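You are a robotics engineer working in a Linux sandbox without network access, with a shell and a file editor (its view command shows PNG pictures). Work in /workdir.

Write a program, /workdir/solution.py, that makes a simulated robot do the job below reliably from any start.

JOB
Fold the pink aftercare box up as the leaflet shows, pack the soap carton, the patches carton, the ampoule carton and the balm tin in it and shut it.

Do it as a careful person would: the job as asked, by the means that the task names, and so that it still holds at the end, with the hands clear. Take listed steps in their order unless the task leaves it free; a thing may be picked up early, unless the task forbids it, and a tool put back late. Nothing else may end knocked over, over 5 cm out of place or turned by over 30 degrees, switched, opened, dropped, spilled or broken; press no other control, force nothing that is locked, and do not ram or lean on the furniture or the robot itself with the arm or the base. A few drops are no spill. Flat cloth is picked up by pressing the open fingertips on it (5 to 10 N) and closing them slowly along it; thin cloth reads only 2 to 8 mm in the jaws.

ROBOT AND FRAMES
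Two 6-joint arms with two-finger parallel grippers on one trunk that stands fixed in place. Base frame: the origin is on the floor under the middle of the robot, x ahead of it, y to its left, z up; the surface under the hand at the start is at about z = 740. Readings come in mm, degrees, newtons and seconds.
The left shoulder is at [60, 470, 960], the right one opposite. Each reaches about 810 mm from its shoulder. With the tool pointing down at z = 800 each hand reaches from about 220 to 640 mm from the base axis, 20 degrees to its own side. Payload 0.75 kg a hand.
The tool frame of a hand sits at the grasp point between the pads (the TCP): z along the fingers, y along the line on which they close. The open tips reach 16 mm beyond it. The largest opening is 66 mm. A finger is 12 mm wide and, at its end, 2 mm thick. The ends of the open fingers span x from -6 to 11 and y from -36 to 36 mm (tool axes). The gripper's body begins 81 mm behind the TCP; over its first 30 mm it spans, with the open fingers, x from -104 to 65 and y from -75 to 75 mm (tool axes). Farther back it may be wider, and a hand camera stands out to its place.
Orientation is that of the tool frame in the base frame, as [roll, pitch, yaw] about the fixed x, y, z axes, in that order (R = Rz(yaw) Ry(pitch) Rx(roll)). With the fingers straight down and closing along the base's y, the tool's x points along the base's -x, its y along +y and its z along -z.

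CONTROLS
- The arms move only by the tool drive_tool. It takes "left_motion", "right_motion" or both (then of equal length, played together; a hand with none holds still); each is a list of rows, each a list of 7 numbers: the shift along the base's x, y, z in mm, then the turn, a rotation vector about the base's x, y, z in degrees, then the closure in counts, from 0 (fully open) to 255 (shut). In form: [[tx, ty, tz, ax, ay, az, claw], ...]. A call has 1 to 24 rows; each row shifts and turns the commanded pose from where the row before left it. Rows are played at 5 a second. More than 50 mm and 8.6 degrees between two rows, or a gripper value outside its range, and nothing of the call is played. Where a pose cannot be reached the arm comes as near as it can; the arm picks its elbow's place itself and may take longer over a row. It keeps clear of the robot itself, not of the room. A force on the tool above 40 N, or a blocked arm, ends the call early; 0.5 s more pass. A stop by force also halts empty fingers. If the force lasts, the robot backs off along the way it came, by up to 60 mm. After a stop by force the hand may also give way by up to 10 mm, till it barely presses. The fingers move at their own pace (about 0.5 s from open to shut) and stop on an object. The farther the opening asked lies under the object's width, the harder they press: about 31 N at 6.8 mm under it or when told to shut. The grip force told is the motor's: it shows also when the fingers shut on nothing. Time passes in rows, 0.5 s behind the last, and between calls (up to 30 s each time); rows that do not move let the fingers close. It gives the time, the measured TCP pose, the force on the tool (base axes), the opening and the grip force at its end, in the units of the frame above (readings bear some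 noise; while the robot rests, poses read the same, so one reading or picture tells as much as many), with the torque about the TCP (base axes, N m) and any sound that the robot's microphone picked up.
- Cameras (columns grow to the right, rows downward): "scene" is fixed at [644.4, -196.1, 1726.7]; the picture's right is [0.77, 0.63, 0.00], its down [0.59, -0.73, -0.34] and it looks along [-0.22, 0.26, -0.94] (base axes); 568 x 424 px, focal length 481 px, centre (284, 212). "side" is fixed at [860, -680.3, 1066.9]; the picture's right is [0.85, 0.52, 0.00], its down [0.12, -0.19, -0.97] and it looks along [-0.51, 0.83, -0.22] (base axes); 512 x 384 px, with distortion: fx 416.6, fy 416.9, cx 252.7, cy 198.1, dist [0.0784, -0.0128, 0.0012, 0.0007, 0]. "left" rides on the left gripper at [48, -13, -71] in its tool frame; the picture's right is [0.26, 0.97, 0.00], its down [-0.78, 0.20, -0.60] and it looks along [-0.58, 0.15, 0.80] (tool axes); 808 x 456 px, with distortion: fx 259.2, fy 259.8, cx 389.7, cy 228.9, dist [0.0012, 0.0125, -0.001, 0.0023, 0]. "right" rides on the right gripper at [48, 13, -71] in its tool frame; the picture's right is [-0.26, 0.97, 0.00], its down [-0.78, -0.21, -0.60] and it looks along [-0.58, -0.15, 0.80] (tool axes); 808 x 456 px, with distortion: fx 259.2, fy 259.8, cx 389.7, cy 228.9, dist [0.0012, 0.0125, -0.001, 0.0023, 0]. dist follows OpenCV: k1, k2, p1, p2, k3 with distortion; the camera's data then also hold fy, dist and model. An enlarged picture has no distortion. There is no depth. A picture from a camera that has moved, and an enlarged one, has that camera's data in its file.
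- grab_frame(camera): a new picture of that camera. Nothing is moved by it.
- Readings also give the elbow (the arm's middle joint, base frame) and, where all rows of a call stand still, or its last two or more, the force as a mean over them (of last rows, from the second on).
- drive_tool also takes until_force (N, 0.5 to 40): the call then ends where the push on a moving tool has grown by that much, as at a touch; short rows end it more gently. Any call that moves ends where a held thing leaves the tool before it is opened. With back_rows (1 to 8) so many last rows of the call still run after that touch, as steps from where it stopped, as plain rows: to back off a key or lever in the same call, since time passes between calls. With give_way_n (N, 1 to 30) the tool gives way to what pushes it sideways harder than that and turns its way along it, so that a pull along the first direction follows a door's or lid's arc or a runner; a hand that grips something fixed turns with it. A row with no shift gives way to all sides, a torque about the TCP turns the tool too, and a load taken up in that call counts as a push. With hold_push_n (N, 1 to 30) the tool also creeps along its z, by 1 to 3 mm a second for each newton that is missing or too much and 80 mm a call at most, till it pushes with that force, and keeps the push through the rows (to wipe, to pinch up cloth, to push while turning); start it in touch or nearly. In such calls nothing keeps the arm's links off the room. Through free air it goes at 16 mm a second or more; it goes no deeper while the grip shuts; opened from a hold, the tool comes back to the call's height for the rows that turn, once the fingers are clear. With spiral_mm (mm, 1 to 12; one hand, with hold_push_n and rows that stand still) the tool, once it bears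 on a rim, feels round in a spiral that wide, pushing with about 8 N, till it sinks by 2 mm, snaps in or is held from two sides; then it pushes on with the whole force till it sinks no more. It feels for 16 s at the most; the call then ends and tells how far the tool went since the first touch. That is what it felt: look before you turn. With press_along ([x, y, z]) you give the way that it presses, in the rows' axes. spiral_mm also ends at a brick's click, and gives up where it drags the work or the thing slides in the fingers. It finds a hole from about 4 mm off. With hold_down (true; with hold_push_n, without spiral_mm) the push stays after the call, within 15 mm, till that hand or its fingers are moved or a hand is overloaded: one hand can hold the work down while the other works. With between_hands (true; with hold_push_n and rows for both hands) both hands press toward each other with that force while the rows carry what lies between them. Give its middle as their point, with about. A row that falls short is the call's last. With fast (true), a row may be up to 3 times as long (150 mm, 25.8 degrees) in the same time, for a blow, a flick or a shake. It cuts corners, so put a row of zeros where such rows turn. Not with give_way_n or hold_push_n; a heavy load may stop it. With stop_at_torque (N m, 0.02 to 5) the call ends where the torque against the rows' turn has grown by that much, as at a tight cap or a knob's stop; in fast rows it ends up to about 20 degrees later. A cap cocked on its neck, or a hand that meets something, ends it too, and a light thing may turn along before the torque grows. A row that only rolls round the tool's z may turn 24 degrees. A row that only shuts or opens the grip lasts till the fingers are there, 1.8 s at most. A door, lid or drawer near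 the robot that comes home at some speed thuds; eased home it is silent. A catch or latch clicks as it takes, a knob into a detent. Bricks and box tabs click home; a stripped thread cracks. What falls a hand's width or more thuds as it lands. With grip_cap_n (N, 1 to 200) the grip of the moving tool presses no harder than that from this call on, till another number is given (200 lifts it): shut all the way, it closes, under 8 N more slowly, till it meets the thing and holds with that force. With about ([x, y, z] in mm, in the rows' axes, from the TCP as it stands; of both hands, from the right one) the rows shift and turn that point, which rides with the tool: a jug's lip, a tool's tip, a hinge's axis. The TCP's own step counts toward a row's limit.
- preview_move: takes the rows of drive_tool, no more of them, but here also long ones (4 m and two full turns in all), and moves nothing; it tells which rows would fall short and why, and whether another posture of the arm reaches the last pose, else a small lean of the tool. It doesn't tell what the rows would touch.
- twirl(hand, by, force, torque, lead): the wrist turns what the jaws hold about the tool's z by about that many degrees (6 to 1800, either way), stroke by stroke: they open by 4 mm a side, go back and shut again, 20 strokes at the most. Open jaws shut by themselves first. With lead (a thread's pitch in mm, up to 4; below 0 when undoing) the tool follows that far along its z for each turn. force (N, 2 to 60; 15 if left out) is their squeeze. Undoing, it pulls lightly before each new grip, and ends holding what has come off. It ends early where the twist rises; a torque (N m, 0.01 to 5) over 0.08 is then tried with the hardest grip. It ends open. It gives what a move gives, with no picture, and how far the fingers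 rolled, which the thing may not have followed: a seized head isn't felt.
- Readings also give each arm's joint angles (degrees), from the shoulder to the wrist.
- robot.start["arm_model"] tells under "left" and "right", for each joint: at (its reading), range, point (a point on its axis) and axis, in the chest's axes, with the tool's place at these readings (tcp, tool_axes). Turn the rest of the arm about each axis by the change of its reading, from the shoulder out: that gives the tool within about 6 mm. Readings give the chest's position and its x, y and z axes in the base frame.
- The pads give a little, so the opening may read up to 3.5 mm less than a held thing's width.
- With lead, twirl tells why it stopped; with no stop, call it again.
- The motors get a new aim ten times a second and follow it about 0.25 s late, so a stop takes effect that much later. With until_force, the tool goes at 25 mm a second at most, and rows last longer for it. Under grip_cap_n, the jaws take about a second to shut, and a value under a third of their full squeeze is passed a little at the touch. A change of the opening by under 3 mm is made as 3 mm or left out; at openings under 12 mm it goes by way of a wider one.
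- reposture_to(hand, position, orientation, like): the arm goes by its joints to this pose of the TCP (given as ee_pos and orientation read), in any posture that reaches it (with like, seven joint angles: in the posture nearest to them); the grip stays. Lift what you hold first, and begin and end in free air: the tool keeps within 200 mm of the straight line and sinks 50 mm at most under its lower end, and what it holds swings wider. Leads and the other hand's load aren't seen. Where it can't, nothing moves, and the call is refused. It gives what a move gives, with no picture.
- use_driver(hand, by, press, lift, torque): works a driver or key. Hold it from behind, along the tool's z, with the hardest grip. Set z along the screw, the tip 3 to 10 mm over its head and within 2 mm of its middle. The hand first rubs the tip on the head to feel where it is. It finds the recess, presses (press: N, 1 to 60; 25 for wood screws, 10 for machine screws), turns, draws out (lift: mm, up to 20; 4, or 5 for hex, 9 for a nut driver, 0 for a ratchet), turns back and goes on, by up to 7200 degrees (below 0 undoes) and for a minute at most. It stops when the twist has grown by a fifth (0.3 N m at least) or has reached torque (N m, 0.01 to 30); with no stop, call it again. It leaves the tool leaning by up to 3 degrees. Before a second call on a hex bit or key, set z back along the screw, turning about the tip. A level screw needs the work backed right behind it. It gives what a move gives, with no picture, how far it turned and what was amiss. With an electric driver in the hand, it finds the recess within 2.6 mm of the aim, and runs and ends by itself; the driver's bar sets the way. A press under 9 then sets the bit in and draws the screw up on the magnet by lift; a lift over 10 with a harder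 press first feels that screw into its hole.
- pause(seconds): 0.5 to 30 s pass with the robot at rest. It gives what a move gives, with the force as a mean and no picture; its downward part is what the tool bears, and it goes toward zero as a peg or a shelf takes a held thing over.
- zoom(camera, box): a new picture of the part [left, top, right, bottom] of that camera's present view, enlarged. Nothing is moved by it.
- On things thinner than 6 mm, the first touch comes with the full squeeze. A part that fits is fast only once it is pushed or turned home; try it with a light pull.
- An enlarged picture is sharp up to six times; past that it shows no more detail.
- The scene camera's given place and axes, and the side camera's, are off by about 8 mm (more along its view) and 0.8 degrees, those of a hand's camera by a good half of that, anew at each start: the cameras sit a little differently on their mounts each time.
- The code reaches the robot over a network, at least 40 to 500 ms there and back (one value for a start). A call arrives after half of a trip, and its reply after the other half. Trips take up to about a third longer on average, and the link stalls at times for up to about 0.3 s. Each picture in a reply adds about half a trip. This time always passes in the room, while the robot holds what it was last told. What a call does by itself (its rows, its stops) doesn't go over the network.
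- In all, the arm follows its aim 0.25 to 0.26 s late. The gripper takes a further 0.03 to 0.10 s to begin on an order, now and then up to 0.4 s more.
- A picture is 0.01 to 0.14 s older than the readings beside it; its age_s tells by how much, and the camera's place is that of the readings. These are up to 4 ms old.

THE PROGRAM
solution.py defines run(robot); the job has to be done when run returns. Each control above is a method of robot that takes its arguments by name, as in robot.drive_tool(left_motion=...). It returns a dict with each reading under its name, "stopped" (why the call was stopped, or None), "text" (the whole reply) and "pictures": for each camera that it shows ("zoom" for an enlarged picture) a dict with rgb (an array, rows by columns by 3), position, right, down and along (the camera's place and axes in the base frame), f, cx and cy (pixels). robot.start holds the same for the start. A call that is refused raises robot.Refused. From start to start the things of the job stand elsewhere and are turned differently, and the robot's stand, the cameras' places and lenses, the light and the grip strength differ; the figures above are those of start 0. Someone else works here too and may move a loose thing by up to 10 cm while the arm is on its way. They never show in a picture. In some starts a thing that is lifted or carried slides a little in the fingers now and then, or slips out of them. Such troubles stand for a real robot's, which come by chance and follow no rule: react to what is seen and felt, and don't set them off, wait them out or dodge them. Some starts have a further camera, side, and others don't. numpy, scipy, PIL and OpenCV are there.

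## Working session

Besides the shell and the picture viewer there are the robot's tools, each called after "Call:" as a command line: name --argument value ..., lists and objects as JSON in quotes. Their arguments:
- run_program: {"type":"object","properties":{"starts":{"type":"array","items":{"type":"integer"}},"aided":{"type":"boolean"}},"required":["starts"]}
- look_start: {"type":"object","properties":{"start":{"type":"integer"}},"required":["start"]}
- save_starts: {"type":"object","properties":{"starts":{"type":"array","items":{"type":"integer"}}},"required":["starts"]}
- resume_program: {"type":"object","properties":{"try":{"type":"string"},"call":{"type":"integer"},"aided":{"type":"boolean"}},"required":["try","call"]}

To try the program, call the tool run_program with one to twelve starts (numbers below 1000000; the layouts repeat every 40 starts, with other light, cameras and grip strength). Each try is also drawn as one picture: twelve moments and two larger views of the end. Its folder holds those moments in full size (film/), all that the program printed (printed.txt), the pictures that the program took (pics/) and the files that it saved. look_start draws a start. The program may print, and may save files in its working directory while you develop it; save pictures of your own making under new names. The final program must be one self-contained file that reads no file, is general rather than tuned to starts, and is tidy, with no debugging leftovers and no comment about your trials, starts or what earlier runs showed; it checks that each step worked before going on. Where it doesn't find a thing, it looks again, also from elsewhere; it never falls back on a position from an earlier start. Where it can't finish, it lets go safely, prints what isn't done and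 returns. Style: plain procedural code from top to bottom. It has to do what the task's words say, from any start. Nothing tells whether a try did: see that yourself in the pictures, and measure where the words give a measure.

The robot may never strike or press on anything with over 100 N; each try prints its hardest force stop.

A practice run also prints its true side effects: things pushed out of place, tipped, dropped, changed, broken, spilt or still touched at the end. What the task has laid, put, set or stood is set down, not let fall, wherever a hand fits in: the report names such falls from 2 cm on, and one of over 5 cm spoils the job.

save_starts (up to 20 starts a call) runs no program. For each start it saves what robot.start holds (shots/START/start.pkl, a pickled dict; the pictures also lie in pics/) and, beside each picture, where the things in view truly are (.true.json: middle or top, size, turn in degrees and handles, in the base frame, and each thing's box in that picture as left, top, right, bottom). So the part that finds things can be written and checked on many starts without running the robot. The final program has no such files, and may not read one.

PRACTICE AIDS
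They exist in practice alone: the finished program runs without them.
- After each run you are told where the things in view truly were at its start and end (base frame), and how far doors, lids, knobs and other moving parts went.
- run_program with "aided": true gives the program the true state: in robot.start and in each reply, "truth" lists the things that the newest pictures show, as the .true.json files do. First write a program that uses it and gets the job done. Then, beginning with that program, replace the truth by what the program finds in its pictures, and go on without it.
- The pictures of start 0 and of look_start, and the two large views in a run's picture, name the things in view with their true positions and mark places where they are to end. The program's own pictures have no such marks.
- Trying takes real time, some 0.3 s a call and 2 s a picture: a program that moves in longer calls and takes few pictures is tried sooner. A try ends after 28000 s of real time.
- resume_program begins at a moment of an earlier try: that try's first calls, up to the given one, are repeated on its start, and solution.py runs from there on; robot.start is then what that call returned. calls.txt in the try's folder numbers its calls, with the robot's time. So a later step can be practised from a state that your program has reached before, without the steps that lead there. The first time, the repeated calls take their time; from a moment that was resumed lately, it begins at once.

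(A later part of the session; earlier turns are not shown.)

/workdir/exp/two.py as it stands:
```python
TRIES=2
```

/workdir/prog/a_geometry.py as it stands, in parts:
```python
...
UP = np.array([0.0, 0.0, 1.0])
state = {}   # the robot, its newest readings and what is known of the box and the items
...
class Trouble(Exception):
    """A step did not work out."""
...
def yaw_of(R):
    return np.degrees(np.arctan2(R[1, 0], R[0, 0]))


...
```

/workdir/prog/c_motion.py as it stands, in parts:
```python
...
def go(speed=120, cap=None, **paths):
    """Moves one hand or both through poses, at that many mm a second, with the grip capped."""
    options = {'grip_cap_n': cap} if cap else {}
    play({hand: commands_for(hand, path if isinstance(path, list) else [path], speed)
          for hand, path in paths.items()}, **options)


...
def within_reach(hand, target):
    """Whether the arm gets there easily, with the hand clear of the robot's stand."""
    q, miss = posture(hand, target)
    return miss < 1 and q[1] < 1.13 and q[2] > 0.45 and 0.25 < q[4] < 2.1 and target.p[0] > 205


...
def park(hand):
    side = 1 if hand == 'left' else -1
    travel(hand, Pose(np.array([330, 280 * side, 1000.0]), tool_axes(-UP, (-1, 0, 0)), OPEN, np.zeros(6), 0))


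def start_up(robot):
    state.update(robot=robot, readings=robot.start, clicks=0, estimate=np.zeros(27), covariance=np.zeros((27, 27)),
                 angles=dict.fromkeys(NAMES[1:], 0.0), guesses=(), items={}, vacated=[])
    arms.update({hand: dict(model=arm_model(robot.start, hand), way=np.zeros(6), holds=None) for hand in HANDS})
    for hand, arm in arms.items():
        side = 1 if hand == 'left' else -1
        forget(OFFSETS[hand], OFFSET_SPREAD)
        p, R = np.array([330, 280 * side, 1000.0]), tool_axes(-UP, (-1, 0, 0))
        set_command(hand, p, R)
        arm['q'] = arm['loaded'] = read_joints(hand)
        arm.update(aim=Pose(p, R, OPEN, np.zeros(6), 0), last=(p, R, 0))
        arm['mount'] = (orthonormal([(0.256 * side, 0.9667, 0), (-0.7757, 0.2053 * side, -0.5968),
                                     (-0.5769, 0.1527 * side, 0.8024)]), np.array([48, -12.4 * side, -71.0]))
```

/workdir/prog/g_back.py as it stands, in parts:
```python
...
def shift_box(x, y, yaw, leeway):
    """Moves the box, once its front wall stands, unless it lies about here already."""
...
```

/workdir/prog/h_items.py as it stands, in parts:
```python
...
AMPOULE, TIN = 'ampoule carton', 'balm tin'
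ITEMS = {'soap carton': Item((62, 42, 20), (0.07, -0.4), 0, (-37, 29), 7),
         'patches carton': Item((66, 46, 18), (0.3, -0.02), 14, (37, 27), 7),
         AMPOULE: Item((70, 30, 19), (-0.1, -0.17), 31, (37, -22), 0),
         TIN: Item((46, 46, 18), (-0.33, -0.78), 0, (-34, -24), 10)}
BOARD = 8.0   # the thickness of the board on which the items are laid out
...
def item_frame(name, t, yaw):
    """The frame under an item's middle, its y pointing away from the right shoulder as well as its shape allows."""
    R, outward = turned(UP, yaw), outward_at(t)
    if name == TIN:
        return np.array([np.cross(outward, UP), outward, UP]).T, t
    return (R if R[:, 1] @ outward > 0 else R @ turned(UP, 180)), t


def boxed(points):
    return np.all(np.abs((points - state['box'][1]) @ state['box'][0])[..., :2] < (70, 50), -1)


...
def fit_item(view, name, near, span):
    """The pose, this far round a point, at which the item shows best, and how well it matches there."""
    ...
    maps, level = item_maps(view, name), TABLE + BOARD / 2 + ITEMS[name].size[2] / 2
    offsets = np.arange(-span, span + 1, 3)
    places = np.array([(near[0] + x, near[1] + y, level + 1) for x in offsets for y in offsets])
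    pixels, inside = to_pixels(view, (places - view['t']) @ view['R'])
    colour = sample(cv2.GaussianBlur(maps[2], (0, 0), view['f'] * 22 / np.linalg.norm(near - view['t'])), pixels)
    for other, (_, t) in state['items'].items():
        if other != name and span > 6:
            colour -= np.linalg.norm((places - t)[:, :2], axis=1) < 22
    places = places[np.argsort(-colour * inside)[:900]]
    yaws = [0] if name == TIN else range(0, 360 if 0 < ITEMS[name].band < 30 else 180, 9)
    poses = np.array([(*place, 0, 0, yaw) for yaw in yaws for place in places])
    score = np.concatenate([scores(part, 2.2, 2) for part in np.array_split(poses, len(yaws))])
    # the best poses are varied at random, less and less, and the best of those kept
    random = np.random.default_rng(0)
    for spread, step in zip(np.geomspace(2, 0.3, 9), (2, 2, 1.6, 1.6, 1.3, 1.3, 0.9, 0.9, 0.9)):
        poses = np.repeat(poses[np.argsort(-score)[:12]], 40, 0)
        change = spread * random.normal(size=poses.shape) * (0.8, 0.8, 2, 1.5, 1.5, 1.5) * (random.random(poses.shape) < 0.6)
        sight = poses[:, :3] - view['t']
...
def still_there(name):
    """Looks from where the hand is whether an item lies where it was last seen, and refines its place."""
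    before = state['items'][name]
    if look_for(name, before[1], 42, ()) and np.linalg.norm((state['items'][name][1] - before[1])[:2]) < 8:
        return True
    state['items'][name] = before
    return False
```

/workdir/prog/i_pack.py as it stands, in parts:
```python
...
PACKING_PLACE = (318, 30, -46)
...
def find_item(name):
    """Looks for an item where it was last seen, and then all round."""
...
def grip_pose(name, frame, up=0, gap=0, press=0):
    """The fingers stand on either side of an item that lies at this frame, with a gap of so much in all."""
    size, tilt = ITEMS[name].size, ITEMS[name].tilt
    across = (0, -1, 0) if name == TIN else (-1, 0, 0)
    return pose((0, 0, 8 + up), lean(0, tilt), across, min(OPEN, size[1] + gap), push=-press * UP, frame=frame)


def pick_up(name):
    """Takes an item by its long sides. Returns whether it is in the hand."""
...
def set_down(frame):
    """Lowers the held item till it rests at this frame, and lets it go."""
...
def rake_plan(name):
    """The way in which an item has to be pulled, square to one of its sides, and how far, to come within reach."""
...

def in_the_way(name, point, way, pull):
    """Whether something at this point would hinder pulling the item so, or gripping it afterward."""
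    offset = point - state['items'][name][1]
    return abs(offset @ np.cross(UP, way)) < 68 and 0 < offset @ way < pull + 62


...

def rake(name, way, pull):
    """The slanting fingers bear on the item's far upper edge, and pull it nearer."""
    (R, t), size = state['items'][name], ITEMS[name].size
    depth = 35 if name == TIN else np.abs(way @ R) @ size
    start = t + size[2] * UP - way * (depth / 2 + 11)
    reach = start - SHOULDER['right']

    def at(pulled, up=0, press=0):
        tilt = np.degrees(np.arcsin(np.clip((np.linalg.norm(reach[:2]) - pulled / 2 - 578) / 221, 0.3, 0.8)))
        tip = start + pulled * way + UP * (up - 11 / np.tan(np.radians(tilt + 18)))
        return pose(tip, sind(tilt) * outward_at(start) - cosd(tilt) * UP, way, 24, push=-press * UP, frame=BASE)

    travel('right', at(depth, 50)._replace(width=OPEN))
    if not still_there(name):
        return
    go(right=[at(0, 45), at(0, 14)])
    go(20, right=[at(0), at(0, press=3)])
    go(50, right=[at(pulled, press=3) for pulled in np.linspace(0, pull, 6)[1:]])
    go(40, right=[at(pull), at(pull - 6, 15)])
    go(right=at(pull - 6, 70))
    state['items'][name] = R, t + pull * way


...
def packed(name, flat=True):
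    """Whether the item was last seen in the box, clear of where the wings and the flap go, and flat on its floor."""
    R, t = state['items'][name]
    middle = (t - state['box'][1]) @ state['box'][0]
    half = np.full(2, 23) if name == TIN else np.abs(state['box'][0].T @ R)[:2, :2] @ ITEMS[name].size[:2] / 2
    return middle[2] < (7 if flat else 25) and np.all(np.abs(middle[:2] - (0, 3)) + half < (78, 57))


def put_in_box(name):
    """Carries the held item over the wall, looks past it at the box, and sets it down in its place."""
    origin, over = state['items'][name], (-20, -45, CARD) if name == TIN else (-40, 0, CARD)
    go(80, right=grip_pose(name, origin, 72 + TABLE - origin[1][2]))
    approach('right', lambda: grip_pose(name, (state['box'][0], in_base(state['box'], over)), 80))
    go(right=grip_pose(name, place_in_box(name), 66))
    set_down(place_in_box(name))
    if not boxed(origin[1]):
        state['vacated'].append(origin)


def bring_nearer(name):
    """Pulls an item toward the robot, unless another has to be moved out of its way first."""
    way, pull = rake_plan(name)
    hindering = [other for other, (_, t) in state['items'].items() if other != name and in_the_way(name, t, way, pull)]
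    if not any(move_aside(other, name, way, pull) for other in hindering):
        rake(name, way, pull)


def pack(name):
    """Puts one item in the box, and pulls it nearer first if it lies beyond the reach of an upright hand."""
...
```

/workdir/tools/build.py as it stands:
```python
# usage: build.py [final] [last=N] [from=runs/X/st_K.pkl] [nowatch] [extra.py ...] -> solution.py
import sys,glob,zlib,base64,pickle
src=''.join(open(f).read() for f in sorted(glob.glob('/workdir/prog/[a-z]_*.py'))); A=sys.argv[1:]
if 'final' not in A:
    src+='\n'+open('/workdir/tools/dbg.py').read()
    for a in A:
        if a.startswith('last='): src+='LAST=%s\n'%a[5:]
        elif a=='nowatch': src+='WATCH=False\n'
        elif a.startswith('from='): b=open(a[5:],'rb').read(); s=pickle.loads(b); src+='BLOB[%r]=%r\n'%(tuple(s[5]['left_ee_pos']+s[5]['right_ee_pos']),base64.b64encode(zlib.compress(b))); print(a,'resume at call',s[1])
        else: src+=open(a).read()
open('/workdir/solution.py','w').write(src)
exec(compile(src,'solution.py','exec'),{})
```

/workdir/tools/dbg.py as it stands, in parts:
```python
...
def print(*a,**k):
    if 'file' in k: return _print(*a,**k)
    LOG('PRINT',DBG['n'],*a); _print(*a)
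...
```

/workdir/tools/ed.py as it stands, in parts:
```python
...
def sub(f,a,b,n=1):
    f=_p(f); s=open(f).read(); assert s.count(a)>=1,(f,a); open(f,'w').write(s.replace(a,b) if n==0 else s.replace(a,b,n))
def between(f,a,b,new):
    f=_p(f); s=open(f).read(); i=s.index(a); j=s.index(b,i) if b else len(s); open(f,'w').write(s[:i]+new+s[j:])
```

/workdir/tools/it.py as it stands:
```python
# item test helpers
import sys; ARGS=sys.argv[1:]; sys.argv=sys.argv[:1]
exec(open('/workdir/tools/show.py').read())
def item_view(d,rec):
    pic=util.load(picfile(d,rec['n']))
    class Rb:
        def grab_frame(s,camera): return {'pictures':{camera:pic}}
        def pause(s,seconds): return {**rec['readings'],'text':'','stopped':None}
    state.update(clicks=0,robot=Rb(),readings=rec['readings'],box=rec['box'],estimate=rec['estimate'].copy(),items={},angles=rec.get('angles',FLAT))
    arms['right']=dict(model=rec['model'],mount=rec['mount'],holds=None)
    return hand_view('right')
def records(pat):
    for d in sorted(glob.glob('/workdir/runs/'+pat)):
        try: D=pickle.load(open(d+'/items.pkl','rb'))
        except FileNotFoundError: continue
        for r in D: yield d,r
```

```bash
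cd /workdir && python - <<'E'
exec(open('tools/ed.py').read())
f='prog/h_items.py'
sub(f,"(0.07, -0.4)","(0.05, -0.42)"); sub(f,"(0.3, -0.02)","(0.27, -0.05)"); sub(f,"(-0.1, -0.17)","(-0.13, -0.18)"); sub(f,"(-0.33, -0.78)","(-0.35, -0.8)")
sub(f,"""    places = places[np.argsort(-colour * inside)[:900]]
""","""    # the tin has nearly the colour of the table, so it is tried at many more places
    places = places[np.argsort(-(colour + 0.01) * inside)[:9000 if name == TIN else 900]]
""")
f='prog/i_pack.py'
between(f,"def in_the_way","def rake(name",'''def room_for(name):
    """Points on the table that have to be free, to pull the item within reach and to grip it there."""
    (R, t), size, (way, pull) = state['items'][name], ITEMS[name].size, rake_plan(name)
    fingers = [R @ (x, side * (size[1] / 2 + y), 0) for x in (-8, 8) for y in (4, 16) for side in (1, -1)]
    points = [t + pull * way + finger for finger in fingers]
    if pull:
        width, depth = np.abs(np.cross(UP, way) @ R) @ size, np.abs(way @ R) @ size
        points += [t + along * way + across * np.cross(UP, way) for across in np.linspace(-width / 2, width / 2, 4)
                   for along in np.arange(-depth / 2 - 22, pull + depth / 2 + 15, 10)]
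    return np.array(points)


def clearance(name, frame, points):
    """How far the nearest of these points is from an item that lies at this frame."""
    outside = np.maximum(np.abs((points - frame[1]) @ frame[0])[:, :2] - np.array(ITEMS[name].size[:2]) / 2, 0)
    return np.linalg.norm(outside, axis=1).min()


def move_aside(name, room):
    """Moves an item out of this room, to where another lay before, or else straight into the box."""
    others = np.array([t for other, (_, t) in state['items'].items() if other != name])
    free = [frame for frame in (item_frame(name, t, yaw_of(R)) for R, t in state['spots'])
            if clearance(name, frame, room) > 12 and clearance(name, frame, others) > 50
            and within_reach('right', grip_pose(name, frame))]
    find_item(name)
    if not free or rake_plan(name)[1] > 0:
        pack(name, make_room=False)
    elif pick_up(name):
        go(60, right=[grip_pose(name, state['items'][name], 30), grip_pose(name, free[0], 30)])
        set_down(free[0])


''')
sub(f,"""    if not boxed(origin[1]):
        state['vacated'].append(origin)
""","")
between(f,"def bring_nearer",None,'''def pack(name, make_room=True):
    """Puts one item in the box, and pulls it nearer first if it lies beyond the reach of an upright hand."""
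    seen_inside = 0
    for tries in range(14):
        shift_box(*PACKING_PLACE, 25)
        loose = [other for other, (_, t) in state['items'].items() if other != name and not boxed(t) and make_room]
        for other in loose * (tries % 5 == 4) + [name]:
            find_item(other)
        seen_inside += boxed(state['items'][name][1])
        if packed(name, flat=seen_inside < 3):
            return
        room = room_for(name)
        hindering = [other for other in loose if clearance(other, state['items'][other], room) < (3 if tries < 4 else 11)]
        try:
            if hindering:
                move_aside(hindering[0], room)
            elif rake_plan(name)[1] > 0:
                rake(name, *rake_plan(name))
            elif pick_up(name):
                put_in_box(name)
                if still_there(name) and packed(name):
                    return
        except Slip as slip:
            print(f'Trying again: {slip}')
    raise Trouble(f'the {name} does not get into the box')


def find_items():
    park('left')
    for name in ITEMS:
        find_item(name)
    state['spots'] = list(state['items'].values())
''')
sub('prog/c_motion.py',", vacated=[])",")")
E
cat > tools/evali.py <<'E'
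# evali.py pattern k m: replays item looks (share k of m) and prints only the doubtful ones
exec(open('/workdir/tools/it.py').read())
n=bad=0
for i,(d,r) in enumerate(records(ARGS[0])):
    if i%int(ARGS[2])!=int(ARGS[1]) or 'REFUSED' in open(d+'/log.txt').read(): continue
    v=item_view(d,r); name=r['name']; t=r['truth'].get(name.split()[0]); state['items']=dict(r['items'])
    p,m,most,col=fit_item(v,name,r['near'],r['span']); ok=m>=max(8,.3*most); n+=1
    e=t and np.round([*(p[:3]-t['centre']),(p[5]-t['yaw']+90)%180-90 if name!=TIN else 0])
    wrong=t and (np.hypot(*e[:2])>14 or abs(e[3])>8)
    if (ok and (wrong or not t)) or (not ok and t and not r['tag'].startswith('find')): bad+=1; print(d[-2:],r['n'],r['tag'][:14],'ok' if ok else 'FAILED',f'{m:.0f}/{most:.0f}/{col:.0f}',t and e.tolist())
print(n,bad)
E
(python tools/evali.py '074*' 0 2 > /tmp/e0 & python tools/evali.py '074*' 1 2 > /tmp/e1; wait); sort -n /tmp/e0 /tmp/e1; for l in 5 12 20 28; do LAYOUT=$l python tools/dry.py | grep -E "move_aside|rake |TROUBLE" | grep -v '<' | tr '\n' ';'; echo; done
```

```text
20 642 pick_up soap c ok 14/33/11 [-7.0, 1.0, -1.0, -90.0]
20 690 see_item patch ok 10/22/6 [31.0, -6.0, -0.0, 83.0]
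20 697 see_item patch FAILED 8/16/2 [-12.0, -43.0, -2.0, -89.0]
20 700 see_item patch ok 16/42/11 [17.0, 4.0, -0.0, 2.0]
20 707 see_item patch ok 9/22/4 [33.0, -7.0, -0.0, 88.0]
20 717 see_item patch ok 16/42/11 [16.0, 4.0, 0.0, -0.0]
20 724 see_item patch ok 9/22/4 [32.0, -6.0, -0.0, 88.0]
20 731 see_item patch FAILED 7/32/7 [30.0, -9.0, -3.0, 76.0]
20 734 see_item patch ok 17/42/11 [16.0, 4.0, 0.0, 1.0]
20 741 see_item patch ok 10/22/4 [32.0, -7.0, -0.0, 87.0]
20 748 see_item patch FAILED 8/16/2 [-11.0, -43.0, -3.0, -89.0]
20 751 see_item patch ok 16/42/11 [17.0, 5.0, 0.0, 1.0]
20 758 see_item patch ok 10/22/6 [31.0, -6.0, -0.0, 83.0]
20 765 see_item patch ok 8/18/2 [-12.0, -43.0, -2.0, -90.0]
20 772 see_item patch ok 11/34/8 [22.0, 7.0, -4.0, 0.0]
20 787 see_item patch ok 9/15/2 [-11.0, -42.0, -5.0, -89.0]
20 790 rake patches c FAILED 7/19/4 [9.0, -2.0, -2.0, 2.0]
20 794 see_item patch ok 13/34/10 [20.0, 7.0, -3.0, 1.0]
20 801 see_item patch ok 9/14/2 [-15.0, -43.0, -1.0, -90.0]
20 804 see_item patch ok 17/42/12 [17.0, 5.0, 0.0, -0.0]
20 811 see_item patch ok 9/15/2 [-12.0, -41.0, -2.0, -86.0]
20 814 rake patches c FAILED 11/42/9 [29.0, -3.0, -3.0, -3.0]
20 818 see_item patch ok 13/34/10 [20.0, 7.0, -2.0, 3.0]
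20 825 see_item patch ok 9/14/2 [-12.0, -41.0, -2.0, -87.0]
20 828 rake patches c FAILED 8/19/4 [10.0, -2.0, -3.0, 3.0]
20 832 see_item patch ok 12/37/9 [20.0, 7.0, -3.0, 5.0]
20 835 see_item patch FAILED 5/22/4 [28.0, -2.0, -4.0, -88.0]
26 748 pick_up balm t FAILED 2/37/0 [15.0, -34.0, -1.0, 0.0]
147 11
147 17
   move_aside balm tin;   rake patches carton 80;   move_aside balm tin;   rake ampoule carton 100;
   move_aside balm tin;   rake patches carton 65;   move_aside balm tin;   rake ampoule carton 95;
   move_aside balm tin;   rake patches carton 95;   move_aside balm tin;   rake ampoule carton 125;
   move_aside balm tin;   rake patches carton 70;   move_aside balm tin;   rake ampoule carton 95;
```

```bash
cd /workdir && echo "TRIES=3" > exp/two.py && python tools/build.py exp/two.py
```

```text
(no output)
```

Call:
run_program --starts '[33,34,35,36,37,38,39,40,42,43]' --aided true

```text
start 33: the program ran to its end; ended at 1821 s after 924 calls; force stops 0; side effects: none; picture: runs/081_start33/film.png
truly, at the start (base frame, mm): pink aftercare box middle [294.0, 146.0, 741.0], turned -65.0 degrees; soap carton middle [485.0, -70.0, 758.0], turned -45.0 degrees; pink aftercare box inside top [295.0, 147.0, 743.0], turned -65.0 degrees; patches carton middle [633.0, -64.0, 757.0], turned -45.0 degrees; ampoule carton middle [563.0, 8.0, 757.0], turned -45.0 degrees; balm tin middle [555.0, -141.0, 757.0], turned -45.0 degrees; pink aftercare box back wall middle [377.0, 186.0, 741.0], turned to -0.0 degrees (shut 90.0, open 0.0); pink aftercare box right side middle [341.0, 45.0, 741.0], turned to -0.0 degrees (shut 90.0, open 0.0); pink aftercare box right back ear middle [424.0, 84.0, 741.0], turned to 0.0 degrees (shut 90.0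, open 0.0); pink aftercare box front wall middle [210.0, 107.0, 741.0], turned to -0.0 degrees (shut 90.0, open 0.0); pink aftercare box left side middle [246.0, 248.0, 741.0], turned to -0.0 degrees (shut 90.0, open 0.0); pink aftercare box wall top middle [184.0, 95.0, 741.0], turned to -0.0 degrees (shut 90.0, open 0.0); pink aftercare box right front ear middle [258.0, 6.0, 741.0], turned to -0.0 degrees (shut 90.0, open 0.0); pink aftercare box left back ear middle [329.0, 287.0, 741.0], turned to 0.0 degrees (shut 90.0, open 0.0); pink aftercare box lid middle [456.0, 222.0, 741.0], turned to -0.0 degrees (shut 90.0, open 0.0); pink aftercare box inner wall middle [158.0, 83.0, 741.0], turned to -0.0 degrees (shut 90.0, open 0.0)
truly, at the end (base frame, mm): pink aftercare box middle [340.0, 49.0, 741.0], turned -42.0 degrees; soap carton middle [330.0, 97.0, 753.0], turned -42.0 degrees; pink aftercare box inside top [341.0, 51.0, 743.0], turned -42.0 degrees; patches carton middle [390.0, 44.0, 752.0], turned -42.0 degrees; ampoule carton middle [355.0, 8.0, 752.0], turned -41.0 degrees; balm tin middle [298.0, 53.0, 752.0], turned -31.0 degrees; pink aftercare box left back ear middle [339.0, 135.0, 767.0], turned to 89.5 degrees (shut 90.0, open 0.0); pink aftercare box left lid wing middle [282.0, 108.0, 771.0], turned to 88.9 degrees (shut 90.0, open 0.0); pink aftercare box left side middle [275.0, 107.0, 767.0], turned to 89.7 degrees (shut 90.0, open 0.0); pink aftercare box back wall middle [385.0, 100.0, 767.0], turned to 87.8 degrees (shut 90.0, open 0.0); pink aftercare box lid middle [345.0, 54.0, 790.0], turned to 94.8 degrees (shut 90.0, open 0.0); pink aftercare box right front ear middle [341.0, -36.0, 767.0], turned to 89.6 degrees (shut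 90.0, open 0.0); pink aftercare box right back ear middle [426.0, 58.0, 767.0], turned to 89.5 degrees (shut 90.0, open 0.0); pink aftercare box left front ear middle [255.0, 40.0, 767.0], turned to 89.6 degrees (shut 90.0, open 0.0); pink aftercare box wall top middle [298.0, 2.0, 792.0], turned to 93.8 degrees (shut 90.0, open 0.0); pink aftercare box lid flap middle [303.0, 8.0, 766.0], turned to 83.6 degrees (shut 90.0, open 0.0)
truly, parts that move: pink aftercare box back wall turns from 90 (shut) to 0 (open) degrees: -0 at the start, -1.8 to 90.5 on the way, 87.8 at the end; pink aftercare box right side turns from 90 (shut) to 0 (open) degrees: -0 at the start, -0 to 139.6 on the way, 89.7 at the end; pink aftercare box right back ear turns from 90 (shut) to 0 (open) degrees: 0 at the start, -10.3 to 147.1 on the way, 89.5 at the end; pink aftercare box front wall turns from 90 (shut) to 0 (open) degrees: -0 at the start, -0.2 to 90.7 on the way, 89.5 at the end; pink aftercare box left side turns from 90 (shut) to 0 (open) degrees: -0 at the start, -0 to 140.3 on the way, 89.7 at the end; pink aftercare box wall top turns from 90 (shut) to 0 (open) degrees: -0 at the start, -0.6 to 93.9 on the way, 93.8 at the end; pink aftercare box right front ear turns from 90 (shut) to 0 (open) degrees: -0 at the start, -10.3 to 135.6 on the way, 89.6 at the end; pink aftercare box left back ear turns from 90 (shut) to 0 (open) degrees: 0 at the start, -12 to 147.3 on the way, 89.5 at the end
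Trying again: the soap carton has slipped out of the fingers

start 34: the program ran to its end; ended at 1565 s after 786 calls; force stops 0; side effects: none; picture: runs/081_start34/film.png
truly, at the start (base frame, mm): pink aftercare box middle [301.0, 154.0, 741.0], turned -35.0 degrees; soap carton middle [433.0, -81.0, 758.0], turned -53.0 degrees; pink aftercare box inside top [302.0, 155.0, 743.0], turned -35.0 degrees; patches carton middle [581.0, -96.0, 757.0], turned -53.0 degrees; ampoule carton middle [522.0, -16.0, 757.0], turned -53.0 degrees; balm tin middle [493.0, -162.0, 757.0], turned -53.0 degrees; pink aftercare box right side middle [394.0, 90.0, 741.0], turned to -0.0 degrees (shut 90.0, open 0.0); pink aftercare box back wall middle [353.0, 230.0, 741.0], turned to -0.0 degrees (shut 90.0, open 0.0); pink aftercare box front wall middle [249.0, 78.0, 741.0], turned to -0.0 degrees (shut 90.0, open 0.0); pink aftercare box wall top middle [233.0, 54.0, 741.0], turned to -0.0 degrees (shut 90.0, open 0.0); pink aftercare box right back ear middle [445.0, 166.0, 741.0], turned to 0.0 degrees (shut 90.0, open 0.0); pink aftercare box right front ear middle [341.0, 14.0, 741.0], turned to -0.0 degrees (shut 90.0, open 0.0); pink aftercare box left side middle [209.0, 217.0, 741.0], turned to -0.0 degrees (shut 90.0, open 0.0); pink aftercare box inner wall middle [216.0, 31.0, 741.0], turned to -0.0 degrees (shut 90.0, open 0.0); pink aftercare box left back ear middle [261.0, 293.0, 741.0], turned to 0.0 degrees (shut 90.0, open 0.0); pink aftercare box left front ear middle [156.0, 141.0, 741.0], turned to -0.0 degrees (shut 90.0, open 0.0)
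truly, at the end (base frame, mm): pink aftercare box middle [338.0, 45.0, 741.0], turned -42.0 degrees; soap carton middle [333.0, 86.0, 753.0], turned -43.0 degrees; pink aftercare box inside top [339.0, 46.0, 743.0], turned -42.0 degrees; patches carton middle [386.0, 41.0, 752.0], turned -40.0 degrees; ampoule carton middle [351.0, 6.0, 752.0], turned -40.0 degrees; balm tin middle [299.0, 51.0, 752.0], turned -41.0 degrees; pink aftercare box left back ear middle [336.0, 131.0, 767.0], turned to 89.4 degrees (shut 90.0, open 0.0); pink aftercare box left lid wing middle [279.0, 103.0, 773.0], turned to 88.0 degrees (shut 90.0, open 0.0); pink aftercare box left side middle [273.0, 102.0, 767.0], turned to 89.3 degrees (shut 90.0, open 0.0); pink aftercare box back wall middle [383.0, 95.0, 767.0], turned to 87.5 degrees (shut 90.0, open 0.0); pink aftercare box lid middle [343.0, 50.0, 792.0], turned to 92.7 degrees (shut 90.0, open 0.0); pink aftercare box right front ear middle [339.0, -41.0, 767.0], turned to 89.6 degrees (shut 90.0, open 0.0); pink aftercare box right back ear middle [424.0, 53.0, 767.0], turned to 89.4 degrees (shut 90.0, open 0.0); pink aftercare box left front ear middle [253.0, 35.0, 767.0], turned to 89.6 degrees (shut 90.0, open 0.0); pink aftercare box wall top middle [296.0, -3.0, 793.0], turned to 85.7 degrees (shut 90.0, open 0.0); pink aftercare box lid flap middle [301.0, 3.0, 771.0], turned to 87.0 degrees (shut 90.0, open 0.0)
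truly, parts that move: pink aftercare box right side turns from 90 (shut) to 0 (open) degrees: -0 at the start, -0 to 139.3 on the way, 89.3 at the end; pink aftercare box back wall turns from 90 (shut) to 0 (open) degrees: -0 at the start, -1.4 to 90.5 on the way, 87.5 at the end; pink aftercare box front wall turns from 90 (shut) to 0 (open) degrees: -0 at the start, -0.2 to 90.5 on the way, 89.4 at the end; pink aftercare box wall top turns from 90 (shut) to 0 (open) degrees: -0 at the start, -0 to 87.1 on the way, 85.7 at the end; pink aftercare box right back ear turns from 90 (shut) to 0 (open) degrees: 0 at the start, -9.9 to 148 on the way, 89.4 at the end; pink aftercare box right front ear turns from 90 (shut) to 0 (open) degrees: -0 at the start, -9.9 to 134.5 on the way, 89.6 at the end; pink aftercare box left side turns from 90 (shut) to 0 (open) degrees: -0 at the start, -0 to 139.5 on the way, 89.3 at the end; pink aftercare box inner wall turns from 90 (shut) to 0 (open) degrees: -0 at the start, -0 to 127.7 on the way, 93.4 at the end

start 35: the program ran to its end; ended at 2115 s after 995 calls; force stops 0; side effects: none; picture: runs/081_start35/film.png
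truly, at the start (base frame, mm): pink aftercare box middle [353.0, 86.0, 741.0], turned -52.0 degrees; soap carton middle [457.0, -83.0, 758.0], turned -50.0 degrees; pink aftercare box inside top [355.0, 87.0, 743.0], turned -52.0 degrees; patches carton middle [605.0, -88.0, 757.0], turned -50.0 degrees; ampoule carton middle [541.0, -12.0, 757.0], turned -50.0 degrees; balm tin middle [521.0, -159.0, 757.0], turned -50.0 degrees; pink aftercare box right front ear middle [350.0, -60.0, 741.0], turned to -0.0 degrees (shut 90.0, open 0.0); aftercare board middle [531.0, -86.0, 744.0], turned -50.0 degrees; pink aftercare box right side middle [423.0, -2.0, 741.0], turned to -0.0 degrees (shut 90.0, open 0.0); pink aftercare box front wall middle [281.0, 28.0, 741.0], turned to -0.0 degrees (shut 90.0, open 0.0); pink aftercare box left side middle [284.0, 174.0, 741.0], turned to -0.0 degrees (shut 90.0, open 0.0); pink aftercare box back wall middle [426.0, 143.0, 741.0], turned to -0.0 degrees (shut 90.0, open 0.0); pink aftercare box wall top middle [258.0, 11.0, 741.0], turned to -0.0 degrees (shut 90.0, open 0.0); pink aftercare box left front ear middle [211.0, 116.0, 741.0], turned to -0.0 degrees (shut 90.0, open 0.0); pink aftercare box left back ear middle [356.0, 230.0, 741.0], turned to 0.0 degrees (shut 90.0, open 0.0); pink aftercare box inner wall middle [236.0, -7.0, 741.0], turned to -0.0 degrees (shut 90.0, open 0.0)
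truly, at the end (base frame, mm): pink aftercare box middle [348.0, 56.0, 741.0], turned -43.0 degrees; soap carton middle [342.0, 98.0, 753.0], turned -43.0 degrees; pink aftercare box inside top [349.0, 57.0, 743.0], turned -43.0 degrees; patches carton middle [402.0, 55.0, 752.0], turned -43.0 degrees; ampoule carton middle [361.0, 17.0, 752.0], turned -43.0 degrees; balm tin middle [301.0, 57.0, 752.0], turned -34.0 degrees; pink aftercare box left back ear middle [349.0, 142.0, 767.0], turned to 89.5 degrees (shut 90.0, open 0.0); pink aftercare box left lid wing middle [291.0, 115.0, 773.0], turned to 88.8 degrees (shut 90.0, open 0.0); pink aftercare box left side middle [285.0, 115.0, 767.0], turned to 89.4 degrees (shut 90.0, open 0.0); pink aftercare box back wall middle [394.0, 105.0, 767.0], turned to 87.5 degrees (shut 90.0, open 0.0); pink aftercare box lid middle [353.0, 61.0, 792.0], turned to 93.0 degrees (shut 90.0, open 0.0); pink aftercare box left front ear middle [263.0, 49.0, 767.0], turned to 89.6 degrees (shut 90.0, open 0.0); pink aftercare box right front ear middle [347.0, -30.0, 767.0], turned to 89.6 degrees (shut 90.0, open 0.0); pink aftercare box right back ear middle [434.0, 62.0, 767.0], turned to 89.6 degrees (shut 90.0, open 0.0); pink aftercare box wall top middle [305.0, 9.0, 792.0], turned to 91.5 degrees (shut 90.0, open 0.0); pink aftercare box lid flap middle [310.0, 15.0, 770.0], turned to 85.3 degrees (shut 90.0, open 0.0)
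truly, parts that move: pink aftercare box right front ear turns from 90 (shut) to 0 (open) degrees: -0 at the start, -8.5 to 134.1 on the way, 89.6 at the end; pink aftercare box right side turns from 90 (shut) to 0 (open) degrees: -0 at the start, -0 to 138.7 on the way, 89.4 at the end; pink aftercare box front wall turns from 90 (shut) to 0 (open) degrees: -0 at the start, -0.1 to 91.4 on the way, 89.5 at the end; pink aftercare box left side turns from 90 (shut) to 0 (open) degrees: -0 at the start, -0 to 139.1 on the way, 89.4 at the end; pink aftercare box back wall turns from 90 (shut) to 0 (open) degrees: -0 at the start, -1.3 to 90.5 on the way, 87.5 at the end; pink aftercare box wall top turns from 90 (shut) to 0 (open) degrees: -0 at the start, -0.1 to 91.5 on the way, 91.5 at the end; pink aftercare box left front ear turns from 90 (shut) to 0 (open) degrees: -0 at the start, -9.3 to 133.2 on the way, 89.6 at the end; pink aftercare box left back ear turns from 90 (shut) to 0 (open) degrees: 0 at the start, -9.3 to 144 on the way, 89.5 at the end
Could not fold the right side up: the right side does not stay up

start 36: the program ran to its end; ended at 2162 s after 1085 calls; force stops 0; side effects: none; picture: runs/081_start36/film.png
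truly, at the start (base frame, mm): pink aftercare box middle [361.0, 89.0, 741.0], turned -40.0 degrees; soap carton middle [485.0, -88.0, 758.0], turned -51.0 degrees; pink aftercare box inside top [362.0, 90.0, 743.0], turned -40.0 degrees; patches carton middle [634.0, -95.0, 757.0], turned -51.0 degrees; ampoule carton middle [570.0, -18.0, 757.0], turned -51.0 degrees; balm tin middle [549.0, -165.0, 757.0], turned -51.0 degrees; pink aftercare box left side middle [275.0, 160.0, 741.0], turned to -0.0 degrees (shut 90.0, open 0.0); pink aftercare box left back ear middle [333.0, 231.0, 741.0], turned to 0.0 degrees (shut 90.0, open 0.0); pink aftercare box back wall middle [420.0, 159.0, 741.0], turned to -0.0 degrees (shut 90.0, open 0.0); pink aftercare box left front ear middle [216.0, 89.0, 741.0], turned to -0.0 degrees (shut 90.0, open 0.0); pink aftercare box front wall middle [302.0, 18.0, 741.0], turned to -0.0 degrees (shut 90.0, open 0.0); pink aftercare box right front ear middle [388.0, -54.0, 741.0], turned to -0.0 degrees (shut 90.0, open 0.0); pink aftercare box wall top middle [283.0, -5.0, 741.0], turned to -0.0 degrees (shut 90.0, open 0.0); pink aftercare box left lid wing middle [400.0, 293.0, 741.0], turned to 0.0 degrees (shut 90.0, open 0.0); pink aftercare box inner wall middle [265.0, -26.0, 741.0], turned to -0.0 degrees (shut 90.0, open 0.0); pink aftercare box lid middle [476.0, 226.0, 741.0], turned to -0.0 degrees (shut 90.0, open 0.0)
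truly, at the end (base frame, mm): pink aftercare box middle [338.0, 48.0, 741.0], turned -41.0 degrees; soap carton middle [332.0, 95.0, 753.0], turned -41.0 degrees; pink aftercare box inside top [340.0, 49.0, 743.0], turned -41.0 degrees; patches carton middle [393.0, 39.0, 752.0], turned -42.0 degrees; ampoule carton middle [357.0, 6.0, 752.0], turned -39.0 degrees; balm tin middle [299.0, 51.0, 752.0], turned -23.0 degrees; pink aftercare box left back ear middle [336.0, 134.0, 767.0], turned to 89.5 degrees (shut 90.0, open 0.0); pink aftercare box left lid wing middle [279.0, 106.0, 771.0], turned to 88.0 degrees (shut 90.0, open 0.0); pink aftercare box left side middle [273.0, 105.0, 767.0], turned to 89.7 degrees (shut 90.0, open 0.0); pink aftercare box back wall middle [383.0, 99.0, 767.0], turned to 87.7 degrees (shut 90.0, open 0.0); pink aftercare box lid middle [343.0, 53.0, 790.0], turned to 95.0 degrees (shut 90.0, open 0.0); pink aftercare box right front ear middle [340.0, -38.0, 767.0], turned to 89.6 degrees (shut 90.0, open 0.0); pink aftercare box right back ear middle [424.0, 57.0, 767.0], turned to 89.5 degrees (shut 90.0, open 0.0); pink aftercare box left front ear middle [254.0, 38.0, 767.0], turned to 89.6 degrees (shut 90.0, open 0.0); pink aftercare box wall top middle [297.0, 0.0, 793.0], turned to 85.4 degrees (shut 90.0, open 0.0); pink aftercare box front wall middle [294.0, -3.0, 767.0], turned to 89.5 degrees (shut 90.0, open 0.0)
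truly, parts that move: pink aftercare box left side turns from 90 (shut) to 0 (open) degrees: -0 at the start, -0 to 140.6 on the way, 89.7 at the end; pink aftercare box left back ear turns from 90 (shut) to 0 (open) degrees: 0 at the start, -12.5 to 145.5 on the way, 89.5 at the end; pink aftercare box back wall turns from 90 (shut) to 0 (open) degrees: -0 at the start, -1.3 to 90.5 on the way, 87.7 at the end; pink aftercare box left front ear turns from 90 (shut) to 0 (open) degrees: -0 at the start, -12.5 to 132.5 on the way, 89.6 at the end; pink aftercare box front wall turns from 90 (shut) to 0 (open) degrees: -0 at the start, -0.2 to 91.6 on the way, 89.5 at the end; pink aftercare box right front ear turns from 90 (shut) to 0 (open) degrees: -0 at the start, -11.8 to 133.4 on the way, 89.6 at the end; pink aftercare box wall top turns from 90 (shut) to 0 (open) degrees: -0 at the start, -5.1 to 85.4 on the way, 85.4 at the end; pink aftercare box left lid wing turns from 90 (shut) to 0 (open) degrees: 0 at the start, 0 to 149.3 on the way, 88 at the end
Could not fold the right side up: the right side does not stay up
Could not roll the front wall in: the far finger has caught on the edge of the inner wall

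start 37: the program ran to its end; ended at 2251 s after 933 calls; force stops 0; side effects: none; picture: runs/081_start37/film.png
truly, at the start (base frame, mm): pink aftercare box middle [337.0, 89.0, 741.0], turned -21.0 degrees; soap carton middle [477.0, -87.0, 758.0], turned -53.0 degrees; pink aftercare box inside top [337.0, 90.0, 743.0], turned -21.0 degrees; patches carton middle [625.0, -102.0, 757.0], turned -53.0 degrees; ampoule carton middle [565.0, -22.0, 757.0], turned -53.0 degrees; balm tin middle [537.0, -168.0, 757.0], turned -53.0 degrees; pink aftercare box left side middle [232.0, 129.0, 741.0], turned to -0.0 degrees (shut 90.0, open 0.0); pink aftercare box front wall middle [304.0, 2.0, 741.0], turned to -0.0 degrees (shut 90.0, open 0.0); pink aftercare box left front ear middle [199.0, 42.0, 741.0], turned to -0.0 degrees (shut 90.0, open 0.0); pink aftercare box inner wall middle [283.0, -51.0, 741.0], turned to -0.0 degrees (shut 90.0, open 0.0); pink aftercare box wall top middle [293.0, -25.0, 741.0], turned to -0.0 degrees (shut 90.0, open 0.0); pink aftercare box left back ear middle [265.0, 214.0, 741.0], turned to 0.0 degrees (shut 90.0, open 0.0); pink aftercare box back wall middle [370.0, 175.0, 741.0], turned to -0.0 degrees (shut 90.0, open 0.0); pink aftercare box right front ear middle [408.0, -38.0, 741.0], turned to -0.0 degrees (shut 90.0, open 0.0); pink aftercare box right side middle [442.0, 48.0, 741.0], turned to -0.0 degrees (shut 90.0, open 0.0); pink aftercare box right back ear middle [474.0, 134.0, 741.0], turned to 0.0 degrees (shut 90.0, open 0.0)
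truly, at the end (base frame, mm): pink aftercare box middle [359.0, 111.0, 742.0], turned -15.0 degrees; soap carton middle [477.0, -87.0, 758.0], turned -53.0 degrees; pink aftercare box inside top [360.0, 113.0, 743.0], turned -15.0 degrees; patches carton middle [625.0, -102.0, 757.0], turned -53.0 degrees; ampoule carton middle [565.0, -22.0, 757.0], turned -53.0 degrees; balm tin middle [537.0, -168.0, 757.0], turned -53.0 degrees; pink aftercare box wall top middle [333.0, 16.0, 784.0], turned to 44.8 degrees (shut 90.0, open 0.0); aftercare board middle [551.0, -95.0, 744.0], turned -53.0 degrees; pink aftercare box right front ear middle [400.0, 30.0, 770.0], turned to 81.6 degrees (shut 90.0, open 0.0); pink aftercare box inner wall middle [340.0, 39.0, 795.0], turned to 67.3 degrees (shut 90.0, open 0.0); pink aftercare box front wall middle [337.0, 31.0, 761.0], turned to 50.3 degrees (shut 90.0, open 0.0); pink aftercare box left back ear middle [318.0, 192.0, 770.0], turned to 82.4 degrees (shut 90.0, open 0.0); pink aftercare box right side middle [446.0, 87.0, 767.0], turned to 83.2 degrees (shut 90.0, open 0.0); pink aftercare box left front ear middle [283.0, 62.0, 770.0], turned to 81.6 degrees (shut 90.0, open 0.0); pink aftercare box left lid wing middle [313.0, 313.0, 752.0], turned to 33.0 degrees (shut 90.0, open 0.0); pink aftercare box lid middle [407.0, 284.0, 741.0], turned to 0.0 degrees (shut 90.0, open 0.0)
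truly, parts that move: pink aftercare box left side turns from 90 (shut) to 0 (open) degrees: -0 at the start, -0 to 136.2 on the way, 83.2 at the end; pink aftercare box front wall turns from 90 (shut) to 0 (open) degrees: -0 at the start, -0.3 to 91.5 on the way, 50.3 at the end; pink aftercare box left front ear turns from 90 (shut) to 0 (open) degrees: -0 at the start, -3.5 to 132 on the way, 81.6 at the end; pink aftercare box inner wall turns from 90 (shut) to 0 (open) degrees: -0 at the start, -0.2 to 122.7 on the way, 67.3 at the end; pink aftercare box wall top turns from 90 (shut) to 0 (open) degrees: -0 at the start, -0.2 to 79.6 on the way, 44.8 at the end; pink aftercare box left back ear turns from 90 (shut) to 0 (open) degrees: 0 at the start, -3.5 to 140.9 on the way, 82.4 at the end; pink aftercare box back wall turns from 90 (shut) to 0 (open) degrees: -0 at the start, -1.7 to 1.8 on the way, -0 at the end; pink aftercare box right front ear turns from 90 (shut) to 0 (open) degrees: -0 at the start, -8.4 to 134 on the way, 81.6 at the end
Could not crease the wings: the box is not to be seen from near
Could not crease the wings: the front wall is not in the hand
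Could not crease the wings: the box is not to be seen from near

start 38: the program ran to its end; ended at 2062 s after 904 calls; force stops 0; side effects: none; picture: runs/081_start38/film.png
truly, at the start (base frame, mm): pink aftercare box middle [341.0, 170.0, 741.0], turned -36.0 degrees; soap carton middle [453.0, -97.0, 758.0], turned -44.0 degrees; pink aftercare box inside top [342.0, 171.0, 743.0], turned -36.0 degrees; patches carton middle [601.0, -88.0, 757.0], turned -44.0 degrees; ampoule carton middle [530.0, -18.0, 757.0], turned -44.0 degrees; balm tin middle [525.0, -167.0, 757.0], turned -44.0 degrees; pink aftercare box back wall middle [396.0, 244.0, 741.0], turned to -0.0 degrees (shut 90.0, open 0.0); pink aftercare box left back ear middle [305.0, 310.0, 741.0], turned to 0.0 degrees (shut 90.0, open 0.0); pink aftercare box left side middle [251.0, 236.0, 741.0], turned to -0.0 degrees (shut 90.0, open 0.0); pink aftercare box right back ear middle [486.0, 177.0, 741.0], turned to 0.0 degrees (shut 90.0, open 0.0); pink aftercare box right side middle [431.0, 103.0, 741.0], turned to -0.0 degrees (shut 90.0, open 0.0); pink aftercare box lid middle [447.0, 314.0, 741.0], turned to -0.0 degrees (shut 90.0, open 0.0); pink aftercare box front wall middle [286.0, 96.0, 741.0], turned to -0.0 degrees (shut 90.0, open 0.0); pink aftercare box left lid wing middle [368.0, 377.0, 741.0], turned to 0.0 degrees (shut 90.0, open 0.0); pink aftercare box wall top middle [269.0, 72.0, 741.0], turned to -0.0 degrees (shut 90.0, open 0.0); pink aftercare box left front ear middle [196.0, 162.0, 741.0], turned to -0.0 degrees (shut 90.0, open 0.0)
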